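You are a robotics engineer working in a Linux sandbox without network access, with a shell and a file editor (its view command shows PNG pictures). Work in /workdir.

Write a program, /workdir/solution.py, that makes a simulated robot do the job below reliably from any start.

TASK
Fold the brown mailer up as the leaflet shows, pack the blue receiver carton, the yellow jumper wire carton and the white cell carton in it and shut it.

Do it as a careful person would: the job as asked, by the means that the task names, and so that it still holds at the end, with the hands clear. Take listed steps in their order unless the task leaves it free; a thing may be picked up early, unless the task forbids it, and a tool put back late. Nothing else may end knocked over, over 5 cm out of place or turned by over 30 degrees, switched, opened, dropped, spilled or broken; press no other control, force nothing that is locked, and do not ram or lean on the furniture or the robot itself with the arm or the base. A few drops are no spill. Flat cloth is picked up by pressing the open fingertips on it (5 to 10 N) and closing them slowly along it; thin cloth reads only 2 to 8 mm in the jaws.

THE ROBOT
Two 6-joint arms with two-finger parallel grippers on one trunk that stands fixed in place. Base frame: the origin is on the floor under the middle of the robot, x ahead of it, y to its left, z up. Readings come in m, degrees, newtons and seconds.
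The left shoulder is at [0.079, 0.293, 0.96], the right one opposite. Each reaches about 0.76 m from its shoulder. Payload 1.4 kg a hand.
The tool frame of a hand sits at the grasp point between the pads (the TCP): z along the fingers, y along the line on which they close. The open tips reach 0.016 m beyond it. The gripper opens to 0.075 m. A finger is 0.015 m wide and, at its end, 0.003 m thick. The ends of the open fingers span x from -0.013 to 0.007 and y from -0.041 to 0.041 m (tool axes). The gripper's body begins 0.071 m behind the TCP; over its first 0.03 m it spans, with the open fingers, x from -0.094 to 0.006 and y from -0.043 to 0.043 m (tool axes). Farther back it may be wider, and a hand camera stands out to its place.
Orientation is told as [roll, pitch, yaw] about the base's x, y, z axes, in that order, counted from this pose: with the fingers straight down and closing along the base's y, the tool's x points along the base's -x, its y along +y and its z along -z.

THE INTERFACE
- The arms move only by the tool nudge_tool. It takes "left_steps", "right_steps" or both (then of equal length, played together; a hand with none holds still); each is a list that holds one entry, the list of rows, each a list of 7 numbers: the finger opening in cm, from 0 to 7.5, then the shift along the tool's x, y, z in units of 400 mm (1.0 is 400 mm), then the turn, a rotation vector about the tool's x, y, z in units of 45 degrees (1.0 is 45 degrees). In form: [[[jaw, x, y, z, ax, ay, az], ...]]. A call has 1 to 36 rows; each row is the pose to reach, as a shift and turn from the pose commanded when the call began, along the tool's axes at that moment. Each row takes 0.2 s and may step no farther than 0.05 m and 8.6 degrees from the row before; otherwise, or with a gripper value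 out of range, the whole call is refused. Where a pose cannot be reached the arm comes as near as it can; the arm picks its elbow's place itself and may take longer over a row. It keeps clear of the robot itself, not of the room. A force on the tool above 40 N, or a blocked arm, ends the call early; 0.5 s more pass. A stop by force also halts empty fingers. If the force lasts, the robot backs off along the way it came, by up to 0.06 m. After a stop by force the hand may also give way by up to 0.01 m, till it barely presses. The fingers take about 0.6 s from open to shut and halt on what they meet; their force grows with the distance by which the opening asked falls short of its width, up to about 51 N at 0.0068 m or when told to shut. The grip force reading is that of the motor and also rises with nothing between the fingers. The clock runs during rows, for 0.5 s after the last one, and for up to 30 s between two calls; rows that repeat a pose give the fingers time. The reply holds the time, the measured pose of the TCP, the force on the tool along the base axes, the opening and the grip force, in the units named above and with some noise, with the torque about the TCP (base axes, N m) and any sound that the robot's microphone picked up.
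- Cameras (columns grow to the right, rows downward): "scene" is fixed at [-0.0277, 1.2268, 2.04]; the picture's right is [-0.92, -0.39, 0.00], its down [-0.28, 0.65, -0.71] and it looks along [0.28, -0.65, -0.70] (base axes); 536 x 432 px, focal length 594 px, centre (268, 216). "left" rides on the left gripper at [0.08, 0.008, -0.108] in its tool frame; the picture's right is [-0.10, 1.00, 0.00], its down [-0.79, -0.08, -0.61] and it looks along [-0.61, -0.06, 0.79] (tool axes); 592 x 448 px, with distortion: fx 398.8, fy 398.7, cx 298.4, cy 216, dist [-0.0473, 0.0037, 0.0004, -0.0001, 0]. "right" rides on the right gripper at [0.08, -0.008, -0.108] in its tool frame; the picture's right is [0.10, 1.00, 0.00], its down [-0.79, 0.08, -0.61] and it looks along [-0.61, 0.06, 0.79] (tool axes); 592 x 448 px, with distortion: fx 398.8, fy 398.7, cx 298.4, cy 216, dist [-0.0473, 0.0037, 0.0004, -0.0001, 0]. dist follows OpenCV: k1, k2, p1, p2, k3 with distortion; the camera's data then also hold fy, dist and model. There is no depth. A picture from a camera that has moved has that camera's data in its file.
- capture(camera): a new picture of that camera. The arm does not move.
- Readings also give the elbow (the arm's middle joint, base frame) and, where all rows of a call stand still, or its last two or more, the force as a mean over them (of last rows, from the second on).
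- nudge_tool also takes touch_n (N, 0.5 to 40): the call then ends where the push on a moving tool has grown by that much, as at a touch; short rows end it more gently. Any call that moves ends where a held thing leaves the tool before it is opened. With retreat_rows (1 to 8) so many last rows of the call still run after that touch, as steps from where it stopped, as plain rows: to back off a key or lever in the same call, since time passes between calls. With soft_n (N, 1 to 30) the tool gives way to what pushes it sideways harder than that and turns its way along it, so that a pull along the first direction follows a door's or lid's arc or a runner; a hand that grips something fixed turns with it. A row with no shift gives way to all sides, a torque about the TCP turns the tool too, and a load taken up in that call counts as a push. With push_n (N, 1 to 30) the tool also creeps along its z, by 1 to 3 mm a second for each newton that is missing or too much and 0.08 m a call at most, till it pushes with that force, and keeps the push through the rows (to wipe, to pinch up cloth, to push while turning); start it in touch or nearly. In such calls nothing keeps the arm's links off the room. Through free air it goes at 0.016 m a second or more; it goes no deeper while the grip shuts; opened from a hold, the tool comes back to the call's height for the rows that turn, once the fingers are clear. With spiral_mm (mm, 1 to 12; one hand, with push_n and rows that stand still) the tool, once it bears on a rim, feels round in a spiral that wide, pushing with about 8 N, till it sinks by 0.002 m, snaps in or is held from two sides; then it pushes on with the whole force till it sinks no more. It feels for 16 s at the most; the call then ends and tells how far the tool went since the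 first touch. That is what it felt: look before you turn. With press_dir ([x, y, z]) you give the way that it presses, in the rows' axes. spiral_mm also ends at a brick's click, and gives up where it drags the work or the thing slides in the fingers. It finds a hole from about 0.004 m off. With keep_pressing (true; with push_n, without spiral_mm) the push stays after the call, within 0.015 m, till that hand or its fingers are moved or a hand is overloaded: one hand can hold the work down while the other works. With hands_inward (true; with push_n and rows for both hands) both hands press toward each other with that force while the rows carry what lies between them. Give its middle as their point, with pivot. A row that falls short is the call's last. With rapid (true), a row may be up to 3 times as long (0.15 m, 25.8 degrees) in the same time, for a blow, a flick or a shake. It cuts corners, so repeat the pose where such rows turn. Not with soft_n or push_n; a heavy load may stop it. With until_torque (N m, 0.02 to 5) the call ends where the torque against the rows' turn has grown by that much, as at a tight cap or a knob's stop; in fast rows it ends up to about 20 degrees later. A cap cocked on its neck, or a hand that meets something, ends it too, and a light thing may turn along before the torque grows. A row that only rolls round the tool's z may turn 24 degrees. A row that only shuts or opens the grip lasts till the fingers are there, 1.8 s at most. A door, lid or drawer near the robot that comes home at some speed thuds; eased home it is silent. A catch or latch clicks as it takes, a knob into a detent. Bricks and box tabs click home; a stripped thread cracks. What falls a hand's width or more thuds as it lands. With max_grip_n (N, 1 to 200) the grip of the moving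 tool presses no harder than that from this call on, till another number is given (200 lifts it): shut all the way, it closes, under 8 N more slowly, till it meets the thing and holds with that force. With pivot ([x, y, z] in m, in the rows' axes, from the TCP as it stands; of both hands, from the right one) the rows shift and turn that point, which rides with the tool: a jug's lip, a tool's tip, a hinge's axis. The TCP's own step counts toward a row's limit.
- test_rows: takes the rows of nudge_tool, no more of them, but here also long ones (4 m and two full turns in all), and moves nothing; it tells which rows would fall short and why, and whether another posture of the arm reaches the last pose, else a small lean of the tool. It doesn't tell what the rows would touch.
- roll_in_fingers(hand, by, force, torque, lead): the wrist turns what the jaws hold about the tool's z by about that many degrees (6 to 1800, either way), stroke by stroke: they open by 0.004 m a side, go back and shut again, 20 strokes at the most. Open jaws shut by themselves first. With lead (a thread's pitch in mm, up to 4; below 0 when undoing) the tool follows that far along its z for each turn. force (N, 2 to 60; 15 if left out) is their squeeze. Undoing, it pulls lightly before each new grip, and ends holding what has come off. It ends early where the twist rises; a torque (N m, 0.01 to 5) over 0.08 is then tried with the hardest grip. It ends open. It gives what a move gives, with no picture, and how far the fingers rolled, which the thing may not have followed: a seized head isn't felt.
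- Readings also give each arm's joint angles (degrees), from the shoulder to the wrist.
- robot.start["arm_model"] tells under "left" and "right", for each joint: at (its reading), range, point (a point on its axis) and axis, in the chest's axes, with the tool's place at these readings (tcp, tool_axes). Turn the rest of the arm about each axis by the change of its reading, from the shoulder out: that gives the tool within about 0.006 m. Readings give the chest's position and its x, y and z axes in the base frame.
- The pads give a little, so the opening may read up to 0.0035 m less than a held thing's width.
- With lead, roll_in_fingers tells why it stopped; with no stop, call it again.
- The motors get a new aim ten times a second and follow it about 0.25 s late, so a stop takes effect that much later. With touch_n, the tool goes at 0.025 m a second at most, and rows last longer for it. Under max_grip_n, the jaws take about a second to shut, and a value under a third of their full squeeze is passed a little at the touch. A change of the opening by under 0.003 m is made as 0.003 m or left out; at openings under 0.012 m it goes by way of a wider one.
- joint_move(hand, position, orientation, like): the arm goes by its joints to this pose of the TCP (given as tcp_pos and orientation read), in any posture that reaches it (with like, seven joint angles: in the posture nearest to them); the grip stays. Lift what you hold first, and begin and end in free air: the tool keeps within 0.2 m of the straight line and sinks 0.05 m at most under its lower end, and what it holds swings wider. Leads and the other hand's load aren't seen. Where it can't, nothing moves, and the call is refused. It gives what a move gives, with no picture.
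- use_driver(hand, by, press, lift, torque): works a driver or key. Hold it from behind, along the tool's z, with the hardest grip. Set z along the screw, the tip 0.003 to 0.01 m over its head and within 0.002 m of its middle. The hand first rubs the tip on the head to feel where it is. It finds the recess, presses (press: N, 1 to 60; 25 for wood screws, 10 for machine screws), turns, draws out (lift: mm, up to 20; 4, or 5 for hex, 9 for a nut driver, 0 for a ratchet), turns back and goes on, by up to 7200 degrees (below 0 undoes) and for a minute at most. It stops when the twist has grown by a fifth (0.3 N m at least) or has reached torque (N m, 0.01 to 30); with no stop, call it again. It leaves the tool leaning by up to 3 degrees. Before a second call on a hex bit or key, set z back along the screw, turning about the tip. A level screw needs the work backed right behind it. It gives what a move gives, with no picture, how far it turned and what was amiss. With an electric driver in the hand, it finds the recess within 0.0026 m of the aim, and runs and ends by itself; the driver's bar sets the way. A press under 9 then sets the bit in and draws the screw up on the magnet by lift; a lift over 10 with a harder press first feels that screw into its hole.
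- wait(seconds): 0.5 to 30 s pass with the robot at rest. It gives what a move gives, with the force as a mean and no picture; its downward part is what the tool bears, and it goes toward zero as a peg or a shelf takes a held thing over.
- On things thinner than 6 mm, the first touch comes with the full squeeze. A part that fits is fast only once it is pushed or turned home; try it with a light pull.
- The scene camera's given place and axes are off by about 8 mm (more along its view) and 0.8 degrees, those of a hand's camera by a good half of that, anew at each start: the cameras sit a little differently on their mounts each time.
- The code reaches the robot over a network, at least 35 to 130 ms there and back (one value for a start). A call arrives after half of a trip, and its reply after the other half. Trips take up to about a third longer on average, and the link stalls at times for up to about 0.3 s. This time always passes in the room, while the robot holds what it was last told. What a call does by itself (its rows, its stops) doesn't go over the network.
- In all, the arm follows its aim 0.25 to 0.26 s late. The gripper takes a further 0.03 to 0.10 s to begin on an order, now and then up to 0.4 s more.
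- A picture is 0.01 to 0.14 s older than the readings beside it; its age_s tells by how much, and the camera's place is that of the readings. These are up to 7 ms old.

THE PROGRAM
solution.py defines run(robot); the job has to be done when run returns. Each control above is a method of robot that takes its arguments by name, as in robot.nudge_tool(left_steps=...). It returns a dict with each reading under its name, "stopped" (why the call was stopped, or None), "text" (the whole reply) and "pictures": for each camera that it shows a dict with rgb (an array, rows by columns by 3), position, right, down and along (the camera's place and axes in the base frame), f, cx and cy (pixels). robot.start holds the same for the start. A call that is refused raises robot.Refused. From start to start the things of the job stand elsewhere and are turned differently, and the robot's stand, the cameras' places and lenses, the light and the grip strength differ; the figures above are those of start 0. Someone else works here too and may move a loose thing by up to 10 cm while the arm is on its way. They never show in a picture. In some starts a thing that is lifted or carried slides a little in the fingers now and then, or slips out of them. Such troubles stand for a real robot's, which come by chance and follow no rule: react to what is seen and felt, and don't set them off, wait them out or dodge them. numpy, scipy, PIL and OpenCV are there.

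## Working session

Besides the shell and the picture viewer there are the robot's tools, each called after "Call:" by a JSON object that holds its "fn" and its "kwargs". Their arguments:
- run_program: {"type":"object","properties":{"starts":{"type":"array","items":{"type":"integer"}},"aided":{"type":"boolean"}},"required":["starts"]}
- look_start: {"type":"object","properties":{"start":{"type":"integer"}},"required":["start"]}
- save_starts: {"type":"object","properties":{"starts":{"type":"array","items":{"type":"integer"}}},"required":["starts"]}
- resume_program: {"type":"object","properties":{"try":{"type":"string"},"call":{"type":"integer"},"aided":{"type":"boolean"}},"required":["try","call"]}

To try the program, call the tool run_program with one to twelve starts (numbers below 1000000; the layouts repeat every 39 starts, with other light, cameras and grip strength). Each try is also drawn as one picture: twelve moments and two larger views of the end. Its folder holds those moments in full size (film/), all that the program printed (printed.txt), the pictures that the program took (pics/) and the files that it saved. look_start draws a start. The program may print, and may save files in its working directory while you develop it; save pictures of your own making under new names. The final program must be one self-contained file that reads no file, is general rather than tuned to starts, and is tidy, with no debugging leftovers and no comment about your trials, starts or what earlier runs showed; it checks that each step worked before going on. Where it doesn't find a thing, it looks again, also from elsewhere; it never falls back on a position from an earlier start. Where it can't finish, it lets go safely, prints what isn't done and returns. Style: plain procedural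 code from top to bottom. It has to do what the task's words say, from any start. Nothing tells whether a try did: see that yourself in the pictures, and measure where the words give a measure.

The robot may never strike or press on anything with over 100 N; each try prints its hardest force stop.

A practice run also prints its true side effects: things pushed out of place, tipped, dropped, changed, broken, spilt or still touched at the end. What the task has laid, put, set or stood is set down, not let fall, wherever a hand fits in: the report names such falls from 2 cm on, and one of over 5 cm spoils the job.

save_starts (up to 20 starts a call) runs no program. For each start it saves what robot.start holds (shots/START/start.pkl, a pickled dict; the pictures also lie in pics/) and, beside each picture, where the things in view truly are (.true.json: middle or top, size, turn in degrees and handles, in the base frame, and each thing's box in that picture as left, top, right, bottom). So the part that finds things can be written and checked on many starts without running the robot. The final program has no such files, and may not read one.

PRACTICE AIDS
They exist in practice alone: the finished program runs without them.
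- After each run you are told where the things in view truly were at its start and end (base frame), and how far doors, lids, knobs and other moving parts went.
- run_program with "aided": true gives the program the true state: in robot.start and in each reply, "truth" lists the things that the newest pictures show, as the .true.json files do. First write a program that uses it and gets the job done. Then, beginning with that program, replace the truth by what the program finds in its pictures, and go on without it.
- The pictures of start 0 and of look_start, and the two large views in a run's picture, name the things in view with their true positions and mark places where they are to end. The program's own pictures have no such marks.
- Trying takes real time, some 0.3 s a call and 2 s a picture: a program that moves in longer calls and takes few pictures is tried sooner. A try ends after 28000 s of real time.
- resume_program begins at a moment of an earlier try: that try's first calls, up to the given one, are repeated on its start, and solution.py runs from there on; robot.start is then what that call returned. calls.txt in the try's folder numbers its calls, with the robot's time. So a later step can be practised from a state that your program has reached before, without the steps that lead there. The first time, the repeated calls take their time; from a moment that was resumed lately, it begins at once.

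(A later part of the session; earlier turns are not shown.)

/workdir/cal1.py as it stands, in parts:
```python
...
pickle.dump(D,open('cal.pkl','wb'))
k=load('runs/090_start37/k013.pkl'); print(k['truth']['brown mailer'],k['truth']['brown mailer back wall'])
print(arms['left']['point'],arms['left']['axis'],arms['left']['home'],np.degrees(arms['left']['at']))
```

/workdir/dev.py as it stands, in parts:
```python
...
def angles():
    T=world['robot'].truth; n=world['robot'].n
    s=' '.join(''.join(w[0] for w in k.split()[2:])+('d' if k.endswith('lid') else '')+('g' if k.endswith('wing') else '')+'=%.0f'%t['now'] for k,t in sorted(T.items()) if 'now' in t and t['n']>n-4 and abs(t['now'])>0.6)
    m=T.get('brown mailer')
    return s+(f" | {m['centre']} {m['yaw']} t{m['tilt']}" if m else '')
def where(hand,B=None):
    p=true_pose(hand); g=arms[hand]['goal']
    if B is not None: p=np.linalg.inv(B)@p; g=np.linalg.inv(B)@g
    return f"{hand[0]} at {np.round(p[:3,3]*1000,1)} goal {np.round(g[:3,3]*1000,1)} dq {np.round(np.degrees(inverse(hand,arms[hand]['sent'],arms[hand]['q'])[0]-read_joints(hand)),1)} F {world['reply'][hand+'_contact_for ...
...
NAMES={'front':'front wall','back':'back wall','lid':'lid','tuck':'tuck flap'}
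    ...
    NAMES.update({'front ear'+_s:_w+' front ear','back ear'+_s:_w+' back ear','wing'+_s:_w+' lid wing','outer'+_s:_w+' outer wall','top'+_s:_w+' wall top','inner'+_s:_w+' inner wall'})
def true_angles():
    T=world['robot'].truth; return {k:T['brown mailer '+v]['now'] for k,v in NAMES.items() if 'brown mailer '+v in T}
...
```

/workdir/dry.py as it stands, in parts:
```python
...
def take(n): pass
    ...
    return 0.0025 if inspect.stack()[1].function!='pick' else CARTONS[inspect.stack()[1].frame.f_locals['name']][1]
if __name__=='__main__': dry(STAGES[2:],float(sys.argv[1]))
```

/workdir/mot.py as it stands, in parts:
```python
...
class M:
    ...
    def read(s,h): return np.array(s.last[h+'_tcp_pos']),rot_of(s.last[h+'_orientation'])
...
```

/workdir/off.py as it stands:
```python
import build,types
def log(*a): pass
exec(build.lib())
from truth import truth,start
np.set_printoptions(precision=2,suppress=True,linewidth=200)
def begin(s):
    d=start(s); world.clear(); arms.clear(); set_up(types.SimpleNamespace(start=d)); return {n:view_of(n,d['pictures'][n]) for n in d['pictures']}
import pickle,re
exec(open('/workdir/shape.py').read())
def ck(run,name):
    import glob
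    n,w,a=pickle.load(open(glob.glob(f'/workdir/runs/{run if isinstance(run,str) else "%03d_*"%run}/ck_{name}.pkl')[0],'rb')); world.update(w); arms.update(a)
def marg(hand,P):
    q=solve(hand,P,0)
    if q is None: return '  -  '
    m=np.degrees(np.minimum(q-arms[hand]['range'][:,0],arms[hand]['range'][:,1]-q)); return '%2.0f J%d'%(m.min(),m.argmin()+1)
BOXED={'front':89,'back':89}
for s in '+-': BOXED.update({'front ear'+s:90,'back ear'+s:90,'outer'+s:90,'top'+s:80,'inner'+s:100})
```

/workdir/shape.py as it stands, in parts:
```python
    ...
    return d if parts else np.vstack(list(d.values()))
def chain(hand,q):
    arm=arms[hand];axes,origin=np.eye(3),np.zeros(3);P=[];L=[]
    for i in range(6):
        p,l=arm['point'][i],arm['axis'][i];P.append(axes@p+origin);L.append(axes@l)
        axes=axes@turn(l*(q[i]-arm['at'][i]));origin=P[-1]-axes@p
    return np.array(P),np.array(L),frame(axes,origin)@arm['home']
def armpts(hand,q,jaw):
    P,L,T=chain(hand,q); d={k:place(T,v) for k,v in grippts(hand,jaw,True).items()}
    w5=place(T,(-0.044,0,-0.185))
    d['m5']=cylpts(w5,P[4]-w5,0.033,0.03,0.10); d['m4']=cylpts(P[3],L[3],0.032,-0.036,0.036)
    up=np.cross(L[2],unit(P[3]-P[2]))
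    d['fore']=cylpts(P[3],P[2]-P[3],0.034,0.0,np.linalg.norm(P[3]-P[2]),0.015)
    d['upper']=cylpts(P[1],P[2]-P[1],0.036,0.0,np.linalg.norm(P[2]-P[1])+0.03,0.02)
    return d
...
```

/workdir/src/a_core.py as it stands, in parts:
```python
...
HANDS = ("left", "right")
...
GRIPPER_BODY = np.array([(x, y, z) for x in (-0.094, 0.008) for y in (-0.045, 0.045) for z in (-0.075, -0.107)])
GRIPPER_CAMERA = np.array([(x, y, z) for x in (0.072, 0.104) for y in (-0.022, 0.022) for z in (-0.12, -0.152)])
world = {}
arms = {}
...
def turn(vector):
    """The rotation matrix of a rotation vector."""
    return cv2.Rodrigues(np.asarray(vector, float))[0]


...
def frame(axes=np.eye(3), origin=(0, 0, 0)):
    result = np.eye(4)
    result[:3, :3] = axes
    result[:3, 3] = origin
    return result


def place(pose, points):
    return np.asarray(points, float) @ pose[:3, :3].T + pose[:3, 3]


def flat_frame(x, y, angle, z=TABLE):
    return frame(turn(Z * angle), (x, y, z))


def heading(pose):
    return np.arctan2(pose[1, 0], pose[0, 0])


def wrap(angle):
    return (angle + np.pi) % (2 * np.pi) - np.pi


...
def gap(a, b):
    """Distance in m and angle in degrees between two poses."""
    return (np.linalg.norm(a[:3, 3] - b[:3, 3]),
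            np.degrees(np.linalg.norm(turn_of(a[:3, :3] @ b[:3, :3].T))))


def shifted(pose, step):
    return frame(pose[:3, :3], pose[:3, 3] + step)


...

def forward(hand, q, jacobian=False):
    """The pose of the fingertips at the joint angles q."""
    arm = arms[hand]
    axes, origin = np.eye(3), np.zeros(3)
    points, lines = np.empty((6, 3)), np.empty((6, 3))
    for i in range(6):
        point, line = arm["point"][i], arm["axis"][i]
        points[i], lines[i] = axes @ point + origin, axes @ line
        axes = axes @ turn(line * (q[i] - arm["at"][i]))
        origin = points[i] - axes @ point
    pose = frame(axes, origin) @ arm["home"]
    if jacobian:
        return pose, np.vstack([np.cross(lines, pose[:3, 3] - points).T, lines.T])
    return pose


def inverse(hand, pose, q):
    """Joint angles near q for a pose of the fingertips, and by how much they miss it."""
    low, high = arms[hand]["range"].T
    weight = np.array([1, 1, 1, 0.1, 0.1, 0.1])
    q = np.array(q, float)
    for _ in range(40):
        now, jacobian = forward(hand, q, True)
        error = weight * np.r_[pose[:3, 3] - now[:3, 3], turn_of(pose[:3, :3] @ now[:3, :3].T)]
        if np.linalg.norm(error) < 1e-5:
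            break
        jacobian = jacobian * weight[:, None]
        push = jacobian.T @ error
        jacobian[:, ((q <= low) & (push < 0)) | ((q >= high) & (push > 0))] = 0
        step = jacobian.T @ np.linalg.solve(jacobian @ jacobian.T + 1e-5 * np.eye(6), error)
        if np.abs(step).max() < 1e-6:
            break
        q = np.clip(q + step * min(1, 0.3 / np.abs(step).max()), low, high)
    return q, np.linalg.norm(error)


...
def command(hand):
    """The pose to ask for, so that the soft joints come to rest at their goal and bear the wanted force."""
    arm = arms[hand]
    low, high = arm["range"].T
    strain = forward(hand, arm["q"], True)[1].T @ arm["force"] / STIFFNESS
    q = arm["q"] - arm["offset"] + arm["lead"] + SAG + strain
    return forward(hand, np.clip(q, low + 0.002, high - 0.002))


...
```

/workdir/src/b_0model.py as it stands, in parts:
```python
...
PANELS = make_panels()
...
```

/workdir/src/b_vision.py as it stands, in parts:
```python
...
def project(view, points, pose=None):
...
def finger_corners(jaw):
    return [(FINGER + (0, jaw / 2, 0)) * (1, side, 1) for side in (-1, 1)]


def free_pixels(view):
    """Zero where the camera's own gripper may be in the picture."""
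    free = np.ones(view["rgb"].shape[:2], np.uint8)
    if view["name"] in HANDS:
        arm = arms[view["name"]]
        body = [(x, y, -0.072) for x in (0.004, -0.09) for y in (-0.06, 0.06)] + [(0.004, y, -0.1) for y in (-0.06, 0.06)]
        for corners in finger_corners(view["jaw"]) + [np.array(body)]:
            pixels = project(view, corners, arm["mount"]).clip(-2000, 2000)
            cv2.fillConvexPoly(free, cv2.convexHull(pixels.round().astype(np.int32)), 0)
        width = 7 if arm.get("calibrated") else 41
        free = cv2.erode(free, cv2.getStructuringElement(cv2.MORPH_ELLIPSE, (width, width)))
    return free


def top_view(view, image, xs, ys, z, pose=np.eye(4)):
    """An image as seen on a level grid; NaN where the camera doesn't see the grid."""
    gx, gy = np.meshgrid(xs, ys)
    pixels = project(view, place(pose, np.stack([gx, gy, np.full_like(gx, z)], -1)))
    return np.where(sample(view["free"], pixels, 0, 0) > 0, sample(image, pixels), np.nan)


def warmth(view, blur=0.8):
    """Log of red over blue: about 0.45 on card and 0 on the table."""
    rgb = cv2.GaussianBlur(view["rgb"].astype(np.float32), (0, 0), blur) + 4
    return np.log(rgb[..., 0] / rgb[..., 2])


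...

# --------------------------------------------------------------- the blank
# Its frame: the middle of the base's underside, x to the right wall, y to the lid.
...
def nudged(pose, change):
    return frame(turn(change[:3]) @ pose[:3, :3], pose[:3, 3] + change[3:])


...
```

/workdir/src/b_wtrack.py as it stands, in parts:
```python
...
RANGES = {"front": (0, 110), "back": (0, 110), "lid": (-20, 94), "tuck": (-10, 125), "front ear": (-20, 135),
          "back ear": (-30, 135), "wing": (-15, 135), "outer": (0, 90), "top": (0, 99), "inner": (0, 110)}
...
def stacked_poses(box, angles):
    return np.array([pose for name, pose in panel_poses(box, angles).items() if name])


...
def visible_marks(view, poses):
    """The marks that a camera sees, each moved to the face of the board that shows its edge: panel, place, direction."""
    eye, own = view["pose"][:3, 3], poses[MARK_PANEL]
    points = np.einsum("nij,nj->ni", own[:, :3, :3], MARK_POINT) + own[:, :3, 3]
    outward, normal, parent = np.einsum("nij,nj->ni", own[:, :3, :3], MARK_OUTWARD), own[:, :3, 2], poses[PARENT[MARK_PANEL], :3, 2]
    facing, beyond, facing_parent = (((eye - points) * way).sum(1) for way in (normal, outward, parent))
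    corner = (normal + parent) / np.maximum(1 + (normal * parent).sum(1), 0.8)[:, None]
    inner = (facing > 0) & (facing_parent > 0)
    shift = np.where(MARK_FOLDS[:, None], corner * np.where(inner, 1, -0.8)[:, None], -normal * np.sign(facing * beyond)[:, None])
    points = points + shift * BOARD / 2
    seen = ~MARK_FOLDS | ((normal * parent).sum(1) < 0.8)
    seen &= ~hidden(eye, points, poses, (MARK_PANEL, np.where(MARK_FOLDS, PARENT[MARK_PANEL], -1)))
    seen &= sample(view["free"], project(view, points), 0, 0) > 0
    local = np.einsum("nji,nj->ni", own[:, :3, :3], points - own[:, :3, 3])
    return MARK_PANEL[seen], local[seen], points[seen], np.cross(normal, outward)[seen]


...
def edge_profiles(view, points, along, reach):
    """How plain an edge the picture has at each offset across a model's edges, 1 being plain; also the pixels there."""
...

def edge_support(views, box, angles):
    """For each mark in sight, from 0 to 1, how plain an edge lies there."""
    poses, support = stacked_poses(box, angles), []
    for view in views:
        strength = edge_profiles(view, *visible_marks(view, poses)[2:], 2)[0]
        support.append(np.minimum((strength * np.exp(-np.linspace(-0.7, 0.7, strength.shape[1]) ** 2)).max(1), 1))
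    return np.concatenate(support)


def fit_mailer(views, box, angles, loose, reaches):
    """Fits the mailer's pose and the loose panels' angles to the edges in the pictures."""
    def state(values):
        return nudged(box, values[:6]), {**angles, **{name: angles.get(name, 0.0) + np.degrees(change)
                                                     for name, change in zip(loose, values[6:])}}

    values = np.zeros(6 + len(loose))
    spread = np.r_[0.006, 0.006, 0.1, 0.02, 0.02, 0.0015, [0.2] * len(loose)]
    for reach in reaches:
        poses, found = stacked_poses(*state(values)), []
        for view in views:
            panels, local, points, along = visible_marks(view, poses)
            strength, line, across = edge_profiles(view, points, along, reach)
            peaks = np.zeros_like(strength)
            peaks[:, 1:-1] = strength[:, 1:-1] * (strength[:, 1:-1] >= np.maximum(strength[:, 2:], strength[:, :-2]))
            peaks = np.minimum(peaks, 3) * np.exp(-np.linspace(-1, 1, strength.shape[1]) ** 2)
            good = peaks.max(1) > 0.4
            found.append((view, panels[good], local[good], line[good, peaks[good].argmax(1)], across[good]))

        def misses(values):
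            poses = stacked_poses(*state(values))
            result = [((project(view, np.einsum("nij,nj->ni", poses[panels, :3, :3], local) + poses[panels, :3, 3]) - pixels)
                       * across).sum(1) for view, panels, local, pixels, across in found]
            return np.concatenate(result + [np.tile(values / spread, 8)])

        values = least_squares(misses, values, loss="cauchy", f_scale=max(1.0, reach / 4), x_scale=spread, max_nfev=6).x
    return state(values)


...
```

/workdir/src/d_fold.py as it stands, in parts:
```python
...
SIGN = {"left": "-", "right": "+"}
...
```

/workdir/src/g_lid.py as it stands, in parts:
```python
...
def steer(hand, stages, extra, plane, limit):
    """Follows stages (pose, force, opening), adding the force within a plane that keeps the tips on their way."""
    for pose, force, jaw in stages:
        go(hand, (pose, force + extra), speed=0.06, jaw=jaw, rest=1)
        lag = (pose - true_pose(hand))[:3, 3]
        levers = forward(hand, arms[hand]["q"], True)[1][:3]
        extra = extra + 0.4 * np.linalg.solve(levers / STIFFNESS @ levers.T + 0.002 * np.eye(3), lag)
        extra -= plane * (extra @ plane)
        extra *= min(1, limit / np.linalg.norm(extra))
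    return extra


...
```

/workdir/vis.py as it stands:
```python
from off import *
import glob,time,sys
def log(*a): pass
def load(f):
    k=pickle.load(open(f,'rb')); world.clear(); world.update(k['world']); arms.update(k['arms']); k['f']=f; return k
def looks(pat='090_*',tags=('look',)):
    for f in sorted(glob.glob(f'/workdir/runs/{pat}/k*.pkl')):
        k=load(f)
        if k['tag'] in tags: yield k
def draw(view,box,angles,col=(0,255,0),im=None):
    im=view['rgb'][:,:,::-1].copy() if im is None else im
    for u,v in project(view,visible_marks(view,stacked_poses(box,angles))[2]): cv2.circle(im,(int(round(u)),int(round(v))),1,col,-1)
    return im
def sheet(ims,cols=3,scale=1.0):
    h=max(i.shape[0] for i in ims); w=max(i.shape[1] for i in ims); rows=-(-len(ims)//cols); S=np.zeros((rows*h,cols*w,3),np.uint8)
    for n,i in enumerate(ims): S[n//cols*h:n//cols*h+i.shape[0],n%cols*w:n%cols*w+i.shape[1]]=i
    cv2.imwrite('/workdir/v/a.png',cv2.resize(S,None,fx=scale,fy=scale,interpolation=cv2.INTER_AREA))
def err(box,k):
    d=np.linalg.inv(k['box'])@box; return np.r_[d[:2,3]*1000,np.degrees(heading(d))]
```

```bash
cd /workdir && cat > o4.py <<'EOF'
from vis import *
def collect(v,b,a,reach=3):
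    poses=stacked_poses(b,a); panels,local,points,along=visible_marks(v,poses)
    st,line,across=edge_profiles(v,points,along,reach); i=st.argmax(1); n=np.arange(len(i)); g=(st[n,i]>0.8)&(i>0)&(i<st.shape[1]-1)
    return panels[g],local[g],line[n,i][g],across[g]
def bundle(items,loose):
    def res(x):
        out=[];m=6+len(loose)
        for j,(v,b,a,(panels,local,px,ac)) in enumerate(items):
            y=x[4+m*j:4+m*j+m]; w=dict(v,focal=v['focal']*(1+x[0]),centre=v['centre']+x[1:3]*400,lens=v['lens']+np.r_[x[3],0,0,0,0])
            P=stacked_poses(nudged(b,y[:6]),{**a,**{n:a[n]+np.degrees(c) for n,c in zip(loose,y[6:])}})
            out.append(((project(w,np.einsum('nij,nj->ni',P[panels,:3,:3],local)+P[panels,:3,3])-px)*ac).sum(1))
        return np.concatenate(out+[x*10])
    f=least_squares(res,np.zeros(4+len(items)*(6+len(loose))),loss='cauchy',f_scale=0.7,x_scale=0.01,max_nfev=8)
    return np.r_[f.x[0]*100,f.x[1:3]*400,f.x[3]*100],np.median(np.abs(f.fun))
for d in ('090_start37','090_start5','090_start29'):
  for h in HANDS:
    n,w,a=pickle.load(open(f'runs/{d}/ck_placed.pkl','rb')); arms.update(a); it=[]
    for v in w['views']:
        if v['name']==h:
            b=v['pose']@v['sees']; it.append((v,b,{},collect(v,b,{})))
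    r1=bundle(it[:7],[]); it=[]
    for k in looks(d):
        v=k['views'][0]
        if v['name']!=h or k['angles'].get('back',0)<3 or k['names'][:1] in (('outer+',),('outer-',),('back',),('lid',)): continue
        b,a=fit_mailer([v],k['box'],k['angles'],['back','lid'],(8,5,3)); it.append((v,b,a,collect(v,b,a)))
        if len(it)==4: break
    print(d,h,'flat',*r1,'3d',*bundle(it,['back','lid']))
EOF
python3 o4.py
```

```text
090_start37 left flat [-0.25 -0.18 -2.07 -0.75] 0.4187285093258384 3d [  5.59 -23.65  11.    -1.29] 0.34525906842573023
090_start37 right flat [-0.13  0.23 -0.7  -0.22] 0.45093527989283033 3d [-0.92  4.51 -4.13  1.78] 0.42182920706950777
090_start5 left flat [ 0.91  2.23 10.72  0.39] 0.36282456469673763 3d [  4.49 -18.56  19.12  -4.05] 0.38545403348211993
090_start5 right flat [-0.23  0.39 -0.24 -0.09] 0.3965157267398701 3d [ -2.97   1.42 -10.38   1.33] 0.38491442511170676
090_start29 left flat [-1.17  0.52 -2.45 -0.76] 0.35324536242411914 3d [  4.19 -19.83  10.14  -1.14] 0.3716981666635372
090_start29 right flat [-0.91 -0.95 -1.81 -0.33] 0.3279840952578782 3d [0.98 3.1  1.69 1.59] 0.43074867296666786
```

```bash
cd /workdir && sed -i 's/def fit_mailer(views, box, angles, loose, reaches):/def fit_mailer(views, box, angles, loose, reaches, sz=0.0015, st=0.006):/; s/spread = np.r_\[0.006, 0.006, 0.1, 0.02, 0.02, 0.0015,/spread = np.r_[st, st, 0.1, 0.02, 0.02, sz,/' src/b_wtrack.py && cat > o5.py <<'EOF'
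from vis import *
from collections import defaultdict
from multiprocessing import Pool
def one(f):
    k=load(f)
    if k['tag']!='look' or k['angles'].get('back',0)<3 or k['names'][:1] in (('outer+',),('outer-',),('back',)): return None
    v,s=k['views']; out={}; L=['front','back','lid','tuck']
    for key,vs,sz,st in (('A',[v],0.0015,0.006),('B',[v],0.0001,0.006),('B2',[v],0.0001,0.0005),('A2',[v],0.01,0.0005),('C',[s],0.0001,0.0005)):
        b,a=fit_mailer(vs,k['world']['box'],k['angles'],L if key!='C' else [],(12,8,5,3) if key!='C' else (4,3,2,2),sz,st)
        out[key]=np.r_[(b-k['box'])[:3,3]*1000,np.degrees(wrap(heading(b)-heading(k['box'])))]
    return v['name'],f,out,k['names'],k['arms'][v['name']]['lead']
R=[r for r in Pool(2).map(one,sorted(glob.glob('runs/090_*/k*.pkl'))) if r]
pickle.dump(R,open('o5.pkl','wb'))
for key in R[0][2]:
    for h in HANDS:
        E=np.array([r[2][key] for r in R if r[0]==h]); print(key,h,len(E),E.mean(0),E.std(0),np.abs(E).max(0))
EOF
OMP_NUM_THREADS=1 python3 o5.py
```

```text
A left 98 [ 2.49 -1.84 -2.32 -0.01] [1.07 1.7  1.23 0.32] [4.98 5.74 5.23 0.92]
A right 60 [ 1.12  0.62 -2.66  0.12] [1.95 1.52 1.38 0.35] [5.82 3.98 5.26 1.28]
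B left 98 [ 1.39  0.04 -0.01  0.13] [1.19 1.74 0.01 0.3 ] [3.97 4.62 0.03 0.73]
B right 60 [-0.14 -1.39 -0.01  0.03] [2.06 2.18 0.01 0.34] [5.03 5.76 0.03 1.11]
B2 left 98 [ 1.4   0.41 -0.02  0.16] [1.17 1.64 0.01 0.3 ] [3.99 3.67 0.04 0.66]
B2 right 60 [-0.23 -1.89 -0.02 -0.03] [2.1  1.98 0.01 0.31] [4.95 6.41 0.04 0.87]
A2 left 98 [ 2.65 -2.03 -2.67 -0.03] [1.05 1.6  1.27 0.32] [5.03 5.72 5.35 0.91]
A2 right 60 [ 1.34  0.77 -3.08  0.13] [1.91 1.29 1.34 0.33] [6.04 3.47 5.47 1.2 ]
C left 98 [-0.14 -0.11 -0.   -0.2 ] [1.47 1.04 0.   0.8 ] [4.69 6.08 0.01 4.3 ]
C right 60 [ 0.08 -0.03 -0.   -0.15] [1.65 0.9  0.   0.63] [6.41 1.93 0.01 2.36]
```

```bash
cd /workdir && cat > o6.py <<'EOF'
from vis import *
ims=[]
for d in ('090_start5','090_start6','090_start11','090_start25'):
    ks=list(looks(d,('search',)))
    ims+=[k['views'][0]['rgb'][:,:,::-1] for k in ks]+[ks[0]['views'][1]['rgb'][:,:,::-1]]
sheet(ims,4,0.75)
EOF
python3 o6.py
```

```text
(no output)
```

View /workdir/v/a.png

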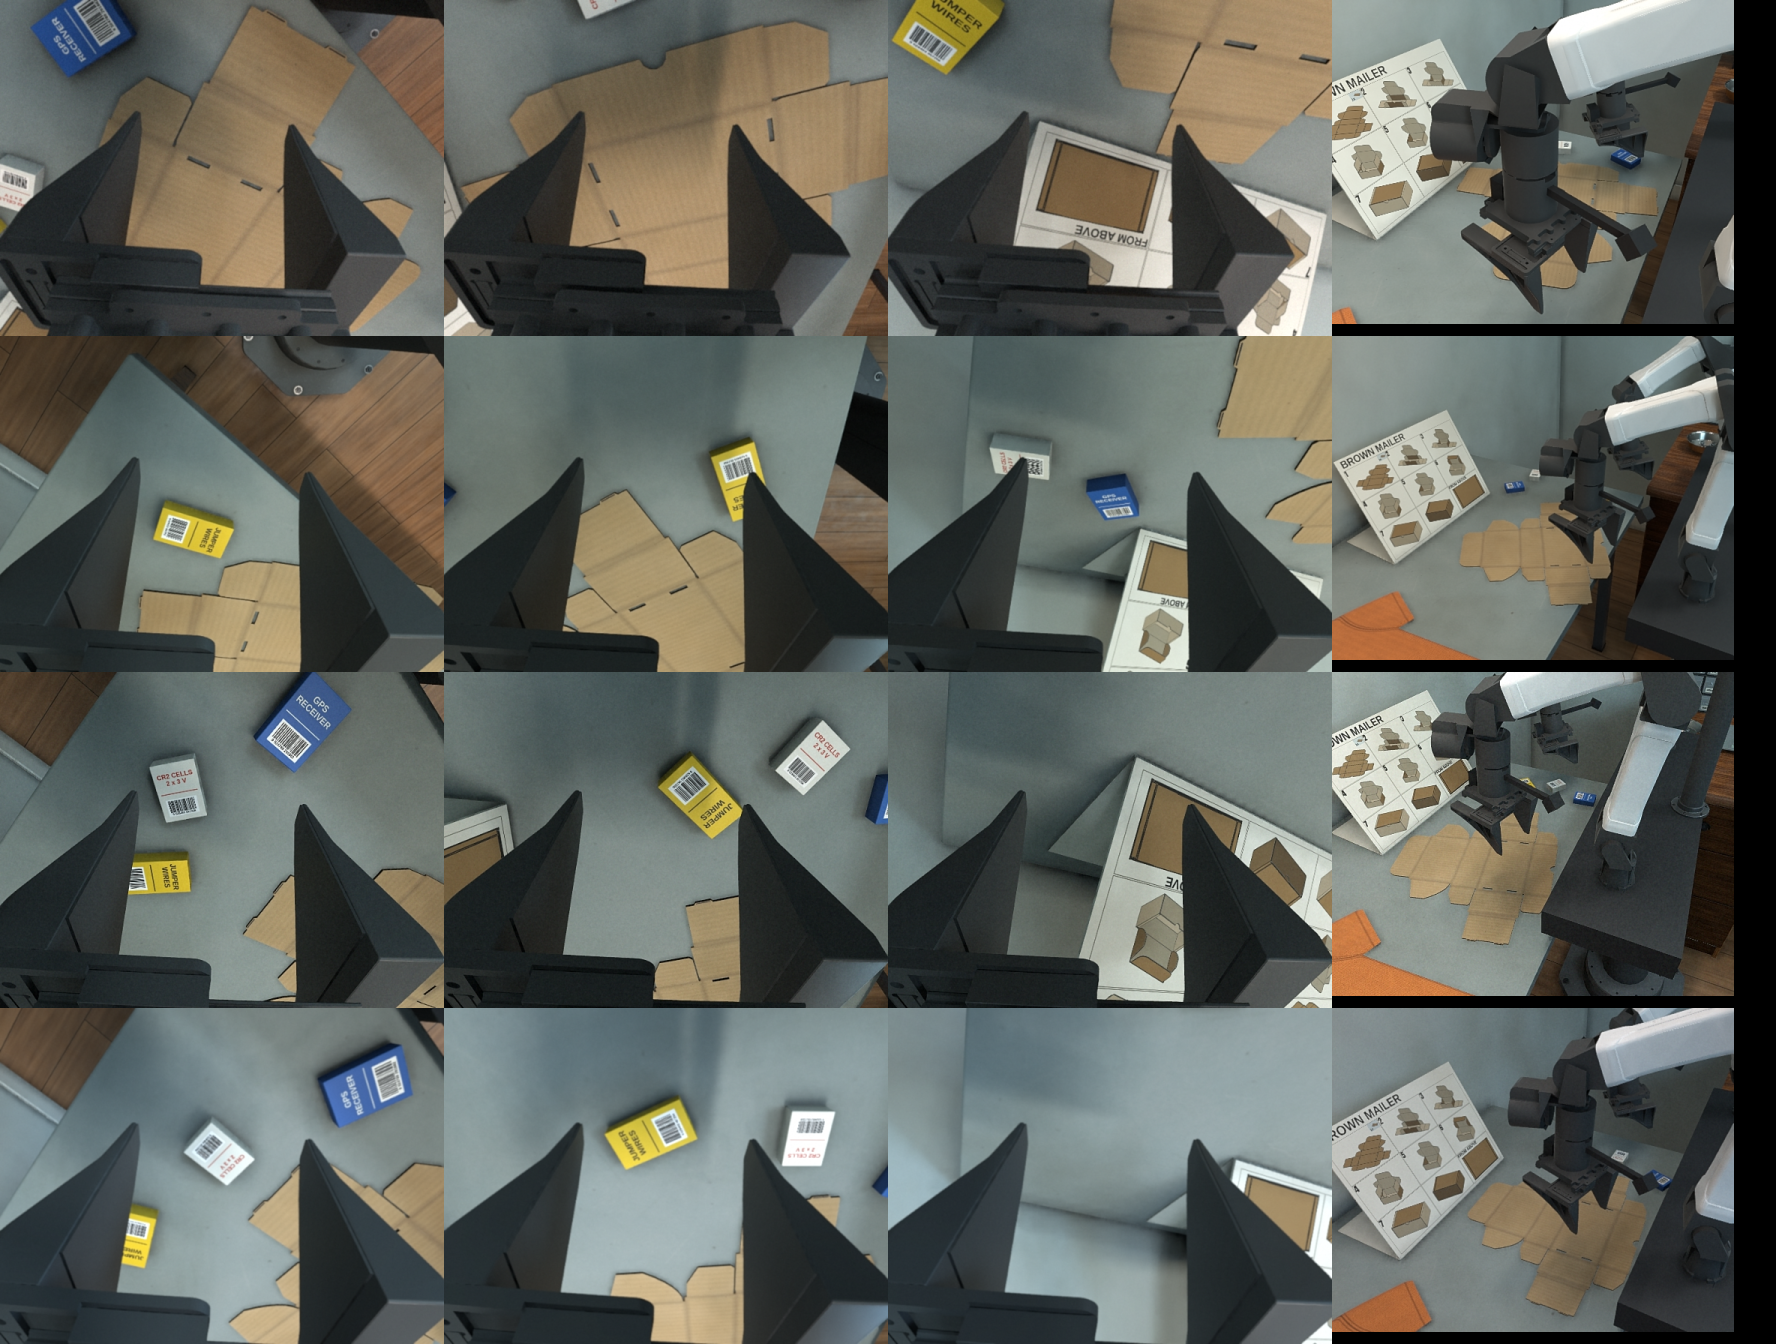

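```bash
cd /workdir && cat > o6.py <<'EOF'
from vis import *
ims=[]
for d in ('090_start5','090_start29'):
    ks=list(looks(d,('carton','inside')))
    print([(k['tag'],k.get('name')) for k in ks])
    ims+=[k['views'][0]['rgb'][:,:,::-1] for k in ks][-8:]
sheet(ims,4,0.7)
EOF
python3 o6.py; python3 - <<'EOF'
import json,glob
for s in (0,5,6,11):
    T={}
    for f in glob.glob(f'/workdir/shots/{s}/pics/*.true.json'):
        d=json.load(open(f)); d=d if isinstance(d,list) else d.get('things',d)
        for t in d: T[t['name']]=t
    print(s,[(n,t.get('centre'),t.get('size'),t.get('yaw')) for n,t in T.items() if 'leaf' in n or 'card' in n],[n for n in T if 'mailer' not in n])
EOF
```

```text
[('carton', 'white'), ('carton', 'white'), ('carton', 'yellow'), ('carton', 'yellow'), ('carton', 'blue'), ('carton', 'blue'), ('carton', 'blue')]
[('carton', 'yellow'), ('carton', 'white'), ('carton', 'yellow'), ('carton', 'yellow'), ('carton', 'blue'), ('carton', 'blue'), ('carton', 'white'), ('carton', 'white'), ('carton', 'white')]
0 [] ['blue receiver carton', 'yellow jumper wire carton', 'white cell carton']
5 [] ['blue receiver carton', 'yellow jumper wire carton', 'white cell carton']
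6 [] ['blue receiver carton', 'yellow jumper wire carton', 'white cell carton']
11 [] ['blue receiver carton', 'yellow jumper wire carton', 'white cell carton']
```

View /workdir/v/a.png

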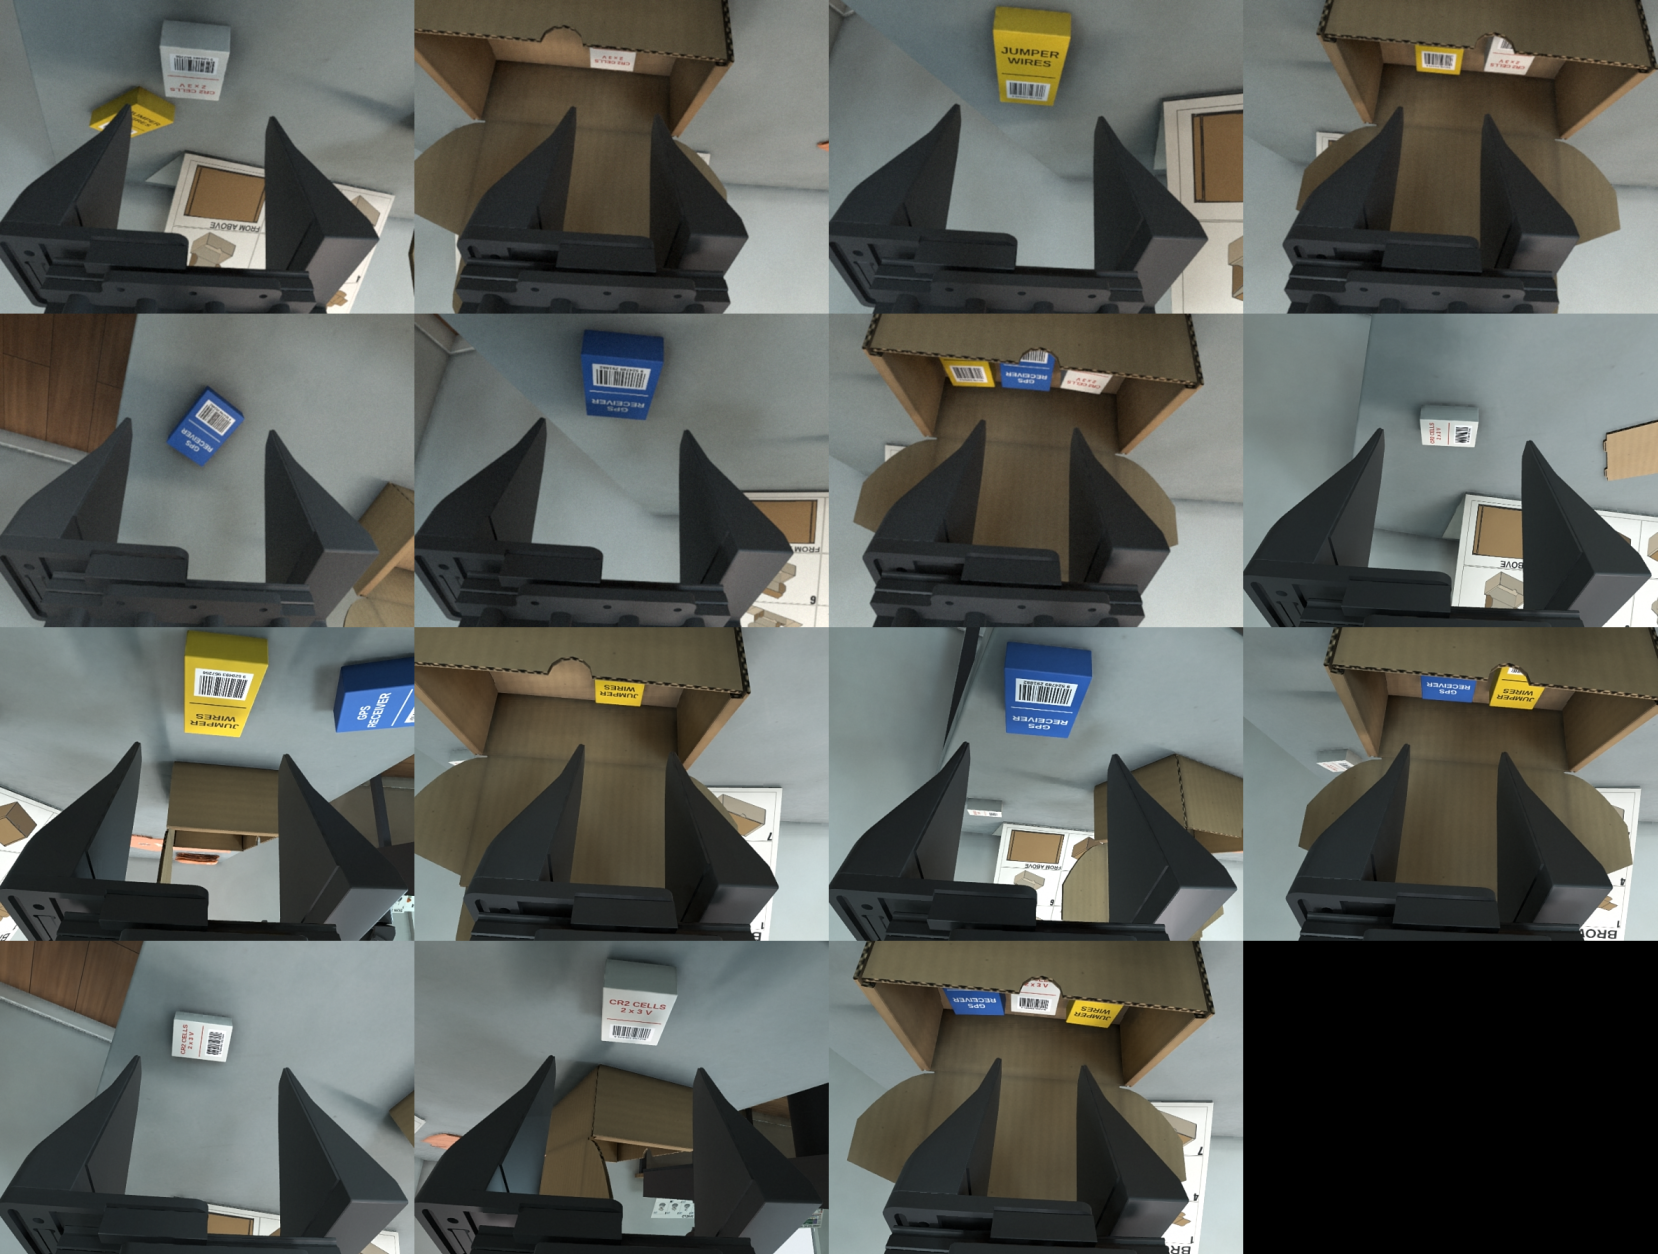

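```bash
cd /workdir && python3 - <<'EOF'
p='src/a_core.py'; s=open(p).read()
old=s[s.index("def forward("):s.index("def inverse(")]
new='''def chain(hand, q):
    """A point and the direction of each joint's axis, and the pose of the fingertips, at the joint angles q."""
    arm = arms[hand]
    axes, origin = np.eye(3), np.zeros(3)
    points, lines = np.empty((6, 3)), np.empty((6, 3))
    for i in range(6):
        point, line = arm["point"][i], arm["axis"][i]
        points[i], lines[i] = axes @ point + origin, axes @ line
        axes = axes @ turn(line * (q[i] - arm["at"][i]))
        origin = points[i] - axes @ point
    return points, lines, frame(axes, origin) @ arm["home"]


def forward(hand, q):
    return chain(hand, q)[2]


def jacobian_at(hand, q):
    points, lines, pose = chain(hand, q)
    return np.vstack([np.cross(lines, pose[:3, 3] - points).T, lines.T])


'''
s=s.replace(old,new)
s=s.replace("        now, jacobian = forward(hand, q, True)\n","        now = forward(hand, q)\n").replace("jacobian = jacobian * weight[:, None]","jacobian = jacobian_at(hand, q) * weight[:, None]")
s=s.replace('forward(hand, arm["q"], True)[1].T','jacobian_at(hand, arm["q"]).T')
open(p,'w').write(s)
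for p in ('src/d_fold.py','src/g_lid.py'):
    s=open(p).read(); s=s.replace('forward(hand, arms[hand]["q"], True)[1][:3]','jacobian_at(hand, arms[hand]["q"])[:3]'); open(p,'w').write(s)
s=open('shape.py').read(); s=s.replace(s[s.index("def chain("):s.index("def armpts")],''); open('shape.py','w').write(s)

p='src/b_vision.py'; s=open(p).read()
old=s[s.index("def free_pixels("):s.index("def top_view(")]
new='''def free_pixels(view):
    """Zero where the camera's own gripper, or for the scene camera an arm, may be in the picture."""
    free = np.ones(view["rgb"].shape[:2], np.uint8)
    if view["name"] in HANDS:
        arm = arms[view["name"]]
        body = [(x, y, -0.072) for x in (0.004, -0.09) for y in (-0.06, 0.06)] + [(0.004, y, -0.1) for y in (-0.06, 0.06)]
        hulls = [project(view, corners, arm["mount"]) for corners in finger_corners(view["jaw"]) + [np.array(body)]]
        width = 7 if arm.get("calibrated") else 41
    else:
        hulls, width = [], 5
        for hand in HANDS:
            points, _, pose = chain(hand, arms[hand]["q"])
            parts = finger_corners(arms[hand]["jaw"]) + [GRIPPER_BODY, np.vstack([GRIPPER_CAMERA, (0, 0, -0.14)])]
            joints = [*points[1:4], *place(pose, [(-0.044, 0, -0.2), (-0.044, 0, -0.12)])]
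            links = [np.vstack([end + 0.05 * np.vstack([np.eye(3), -np.eye(3)]) for end in ends]) for ends in zip(joints, joints[1:])]
            hulls += [project(view, corners) for corners in [place(pose, part) for part in parts] + links]
    for pixels in hulls:
        cv2.fillConvexPoly(free, cv2.convexHull(pixels.clip(-2000, 2000).round().astype(np.int32)), 0)
    return cv2.erode(free, cv2.getStructuringElement(cv2.MORPH_ELLIPSE, (width, width)))


'''
s=s.replace(old,new)
old=s[s.index("def warmth("):s.index("# --------------------------------------------------------------- the blank")]
new='''def log_colours(view, blur=1.0):
    """The logarithms of a picture's red, green and blue."""
    return np.log(cv2.GaussianBlur(view["rgb"].astype(np.float32), (0, 0), blur) + 4).transpose(2, 0, 1)


def card_votes(view):
    """+1 where the picture has the card's colour, -1 where it has another, 0 where it can't tell."""
    red, green, blue = log_colours(view)
    lit = (green > np.percentile(green, 80) - 1.0) & (view["free"] > 0)
    warm = red - blue - np.clip(np.percentile((red - blue)[lit], 20), -0.15, 0.05) if lit.any() else red - blue
    card = (warm > 0.22) & (warm < 0.85) & (red - green > -0.06) & (red - green < 0.29)
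    return np.where(lit, np.where(card, 1.0, -1.0), 0.0).astype(np.float32)


'''
s=s.replace(old,new); open(p,'w').write(s)

p='src/b_wtrack.py'; s=open(p).read()
old=s[s.index("def edge_support("):]
new='''def edge_support(view, box, angles, reach=1.5):
    """For each mark in sight, from 0 to 1, how plain an edge lies there."""
    strength = edge_profiles(view, *visible_marks(view, stacked_poses(box, angles))[2:], reach)[0]
    return (np.minimum(strength, 1) * np.exp(-np.linspace(-0.7, 0.7, strength.shape[1]) ** 2)).max(1)


def fit_mailer(view, box, angles, loose, reaches, give=1.0):
    """Fits the mailer's pose and the loose panels' angles to a picture's edges; give allows for the camera's errors."""
    def state(values):
        return nudged(box, values[:6]), {**angles, **{name: angles.get(name, 0.0) + np.degrees(change)
                                                     for name, change in zip(loose, values[6:])}}

    def misses(values):
        poses = stacked_poses(*state(values))[panels]
        points = np.einsum("nij,nj->ni", poses[:, :3, :3], local) + poses[:, :3, 3]
        return np.r_[((project(view, points) - pixels) * across).sum(1), np.tile(values / spread, 8)]

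    values = np.zeros(6 + len(loose))
    spread = np.r_[0.002 * give, 0.002 * give, 0.1, 0.02, 0.02, 0.0006 * give, [0.2] * len(loose)]
    for reach in reaches:
        panels, local, points, along = visible_marks(view, stacked_poses(*state(values)))
        strength, line, across = edge_profiles(view, points, along, reach)
        peaks = np.zeros_like(strength)
        peaks[:, 1:-1] = strength[:, 1:-1] * (strength[:, 1:-1] >= np.maximum(strength[:, 2:], strength[:, :-2]))
        peaks = np.minimum(peaks, 3) * np.exp(-np.linspace(-1, 1, strength.shape[1]) ** 2)
        good = peaks.max(1) > 0.4
        panels, local, pixels, across = panels[good], local[good], line[good, peaks[good].argmax(1)], across[good]
        values = least_squares(misses, values, loss="cauchy", f_scale=max(1.0, reach / 4), x_scale=spread, max_nfev=6).x
    return state(values)


def scan_angle(view, box, angles, name, reach):
    """The angle of one panel at which a picture supports the mailer's edges best."""
    low, high = RANGES[name.rstrip("+-")]
    trials = np.arange(low, high + 1, 2.0 if name in ("back", "lid") else 3.0)
    scores = [(edge_support(view, box, {**angles, name: trial}, reach) - 0.55).sum() - 0.02 * abs(trial - angles.get(name, 0.0))
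              for trial in trials]
    return trials[np.argmax(scores)]


def match_mailer(view, box, angles, names):
    """Fits the mailer to a hand's picture, the named panels at any angle: how well, its pose and its angles."""
    angles = dict(angles)
    loose = [name for name in PANELS if name in names or name in ("front", "back", "tuck") and angles.get("back", 0) > 6]
    for reach, reaches in ((6, (16, 12, 8, 5)), (2, (5, 3, 2))):
        for name in loose:
            if name in names:
                angles[name] = scan_angle(view, box, angles, name, reach)
        box, angles = fit_mailer(view, box, angles, loose, reaches)
    support = edge_support(view, box, angles)
    return support.sum() / max(len(support), 150), box, angles


def search_mailer(views, box, angles):
    """The mailer's rough pose round about an earlier one, by matching its silhouette to the card's colour."""
    def score(pose):
        total = 0.0
        for view, votes in zip(views, all_votes):
            shape = np.zeros(votes.shape, np.uint8)
            pixels = (project(view, place(pose, np.vstack(outlines))).clip(-2000, 2000) * 4).round().astype(np.int32)
            for corners in np.split(pixels, np.cumsum([len(outline) for outline in outlines])[:-1]):
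                cv2.fillConvexPoly(shape, corners, 1, shift=4)
            total += votes[shape > 0].sum() * (np.linalg.norm((view["pose"] - box)[:3, 3]) / view["focal"][0]) ** 2
        return total

    all_votes = [card_votes(view)[::4, ::4] for view in views]
    outlines = [place(pose, np.c_[panel[3], np.zeros(len(panel[3]))])
                for pose, panel in zip(stacked_poses(np.eye(4), angles), PANELS.values())]
    for step, count in ((0.025, 6), (0.01, 2), (0.004, 2)):
        shifts = step * np.arange(-count, count + 1)
        box = max((flat_frame(box[0, 3] + x, box[1, 3] + y, heading(box) + 6 * turned)
                   for x in shifts for y in shifts for turned in shifts), key=score)
    return box


def locate(hand, names):
    """Finds the mailer in new pictures of a hand's camera and the scene camera; tells whether it did."""
    view, scene = take(hand), take("scene")
    fit = match_mailer(view, world["box"], world["angles"], names)
    if fit[0] < 0.82:
        rolled = [SIGN[side] for side in world["rolled"]]
        names = [name for name in list(PANELS)[1:] if name[:4] in ("lid", "tuck", "wing") or not rolled
                 or name[-1] in "+-" and name[-1] not in rolled]
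        starts = world["box"], search_mailer([view, scene], world["box"], world["angles"])
        fit = max((match_mailer(view, box, world["angles"], names) for box in starts), key=lambda fit: fit[0])
    quality, box, angles = fit
    log("  fit", round(quality, 2))
    if quality < 0.75:
        return False
    box = flat_frame(*box[:2, 3], heading(box))
    if "scene" in world:
        second = fit_mailer(scene, box, angles, [], (3, 2, 2), 0.1)[0]
        support = edge_support(scene, second, angles, 1)
        if support.sum() > max(60, 0.6 * len(support)) and np.all(np.array(gap(box, second)) < (0.008, 2)):
            box = shifted(box, 0.5 * (second - box)[:3, 3] * (1, 1, 0))
    world.update(box=box, angles=angles)
    return True
'''
s=s.replace(old,new); open(p,'w').write(s)
EOF
grep -n "warmth\|True)\[1\]" src/*.py dev.py shape.py dry.py
cat >> vis.py <<'EOF'
import off
def refresh(k):
    for v in k['views']: v['free']=free_pixels(v)
def fake_take(k): off.take=lambda name: k['views'][name=='scene']
EOF
cat > o7.py <<'EOF'
from vis import *
from multiprocessing import Pool
Q=[]
off.log=lambda *a: Q.append(a[-1])
def one(f):
    k=load(f)
    if k['tag']!='look': return None
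    refresh(k); fake_take(k); prior=dict(world['angles']); t=time.time()
    world.setdefault('rolled',[])
    ok=locate(k['views'][0]['name'],k['names'])
    b=world['box']; stale={n for n,w in NAMES.items() if k['truth'].get('brown mailer '+w,{'n':0})['n']<k['n']-1}
    return dict(f=f,h=k['views'][0]['name'],ok=ok,q=Q[-1],e=np.r_[(b-k['box'])[:2,3]*1000,np.degrees(wrap(heading(b)-heading(k['box'])))],names=k['names'],t=time.time()-t,flat=k['angles'].get('back',0)<3,
        a={n:(round(float(world['angles'].get(n,0)),1),k['angles'].get(n),n in stale) for n in k['names']})
s=open('dev.py').read(); exec(s[s.index('NAMES={'):s.index('def true_angles')])
if __name__=='__main__':
  R=[r for r in Pool(2).map(one,sorted(glob.glob(f'runs/{sys.argv[1] if len(sys.argv)>1 else "090_*"}/k*.pkl'))) if r]
  pickle.dump(R,open('o7.pkl','wb'))
  for flat in (1,0):
    for h in HANDS:
        E=np.array([r['e'] for r in R if r['h']==h and r['flat']==flat])
        if len(E): print(flat,h,len(E),E.mean(0),E.std(0),np.abs(E).max(0))
  print('quality',np.percentile([r['q'] for r in R],[0,2,10,50]),'time',np.percentile([r['t'] for r in R],[50,100]))
  for key in sorted({(r['names'][0],n) for r in R for n in r['names']}):
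    d=np.array([r['a'][key[1]][0]-r['a'][key[1]][1] for r in R if r['names'][:1]==key[:1] and key[1] in r['a'] and not r['a'][key[1]][2]])
    if len(d): print(key,len(d),'%.1f ±%.1f max %.1f'%(d.mean(),d.std(),np.abs(d).max()))
  for r in R:
    if r['q']<0.82 or np.abs(r['e']).max()>4.5: print(r['f'][5:],r['h'],r['q'],r['e'],r['a'])
EOF
OMP_NUM_THREADS=1 python3 o7.py
```

```text
src/b_wtrack.py:65:    """Brightness and warmth of a picture."""
1 right 26 [-0.54 -0.83  0.11] [1.04 1.51 0.42] [2.82 4.22 1.03]
0 left 114 [ 1.12 -0.94 -0.04] [1.02 1.16 0.33] [3.32 5.33 0.93]
0 right 76 [0.42 0.24 0.12] [1.37 0.86 0.32] [4.09 2.33 0.96]
quality [0.83 0.89 0.93 0.96] time [ 1.01 23.05]
('back', 'back') 16 -0.2 ±0.4 max 1.1
('back ear+', 'back') 8 0.2 ±0.2 max 0.5
('back ear+', 'back ear+') 8 -0.2 ±0.7 max 1.3
('back ear-', 'back') 8 0.2 ±0.3 max 0.6
('back ear-', 'back ear-') 8 2.2 ±0.6 max 3.1
('front', 'back') 8 -1.0 ±0.8 max 2.1
('front', 'front') 8 -1.1 ±0.4 max 1.7
('front ear+', 'back') 8 0.2 ±0.1 max 0.4
('front ear+', 'back ear+') 8 -0.5 ±0.2 max 1.0
('front ear+', 'front ear+') 8 -2.6 ±0.5 max 3.6
('front ear-', 'back') 8 0.2 ±0.3 max 0.8
('front ear-', 'back ear-') 8 1.8 ±1.6 max 3.4
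('front ear-', 'front ear-') 8 -2.8 ±0.4 max 3.4
('inner+', 'inner+') 8 -0.9 ±7.9 max 21.6
('inner+', 'outer+') 8 -0.8 ±0.3 max 1.2
('inner+', 'top+') 8 7.8 ±3.2 max 10.5
('inner-', 'inner-') 9 -4.7 ±31.8 max 94.6
('inner-', 'outer-') 9 -5.1 ±11.8 max 38.5
('inner-', 'top-') 9 -2.6 ±19.4 max 57.4
('lid', 'lid') 5 -3.2 ±1.5 max 4.4
('lid', 'tuck') 5 5.5 ±9.4 max 24.4
('tuck', 'lid') 1 0.8 ±0.0 max 0.8
('tuck', 'tuck') 5 0.9 ±0.1 max 1.0
('wing+', 'lid') 5 0.5 ±0.4 max 1.2
('wing-', 'lid') 5 -2.3 ±0.5 max 3.0
090_start12/k048.pkl left 0.99 [ 2.01 -5.25 -0.91] {}
090_start12/k051.pkl left 0.99 [ 1.86 -5.33 -0.89] {}
```

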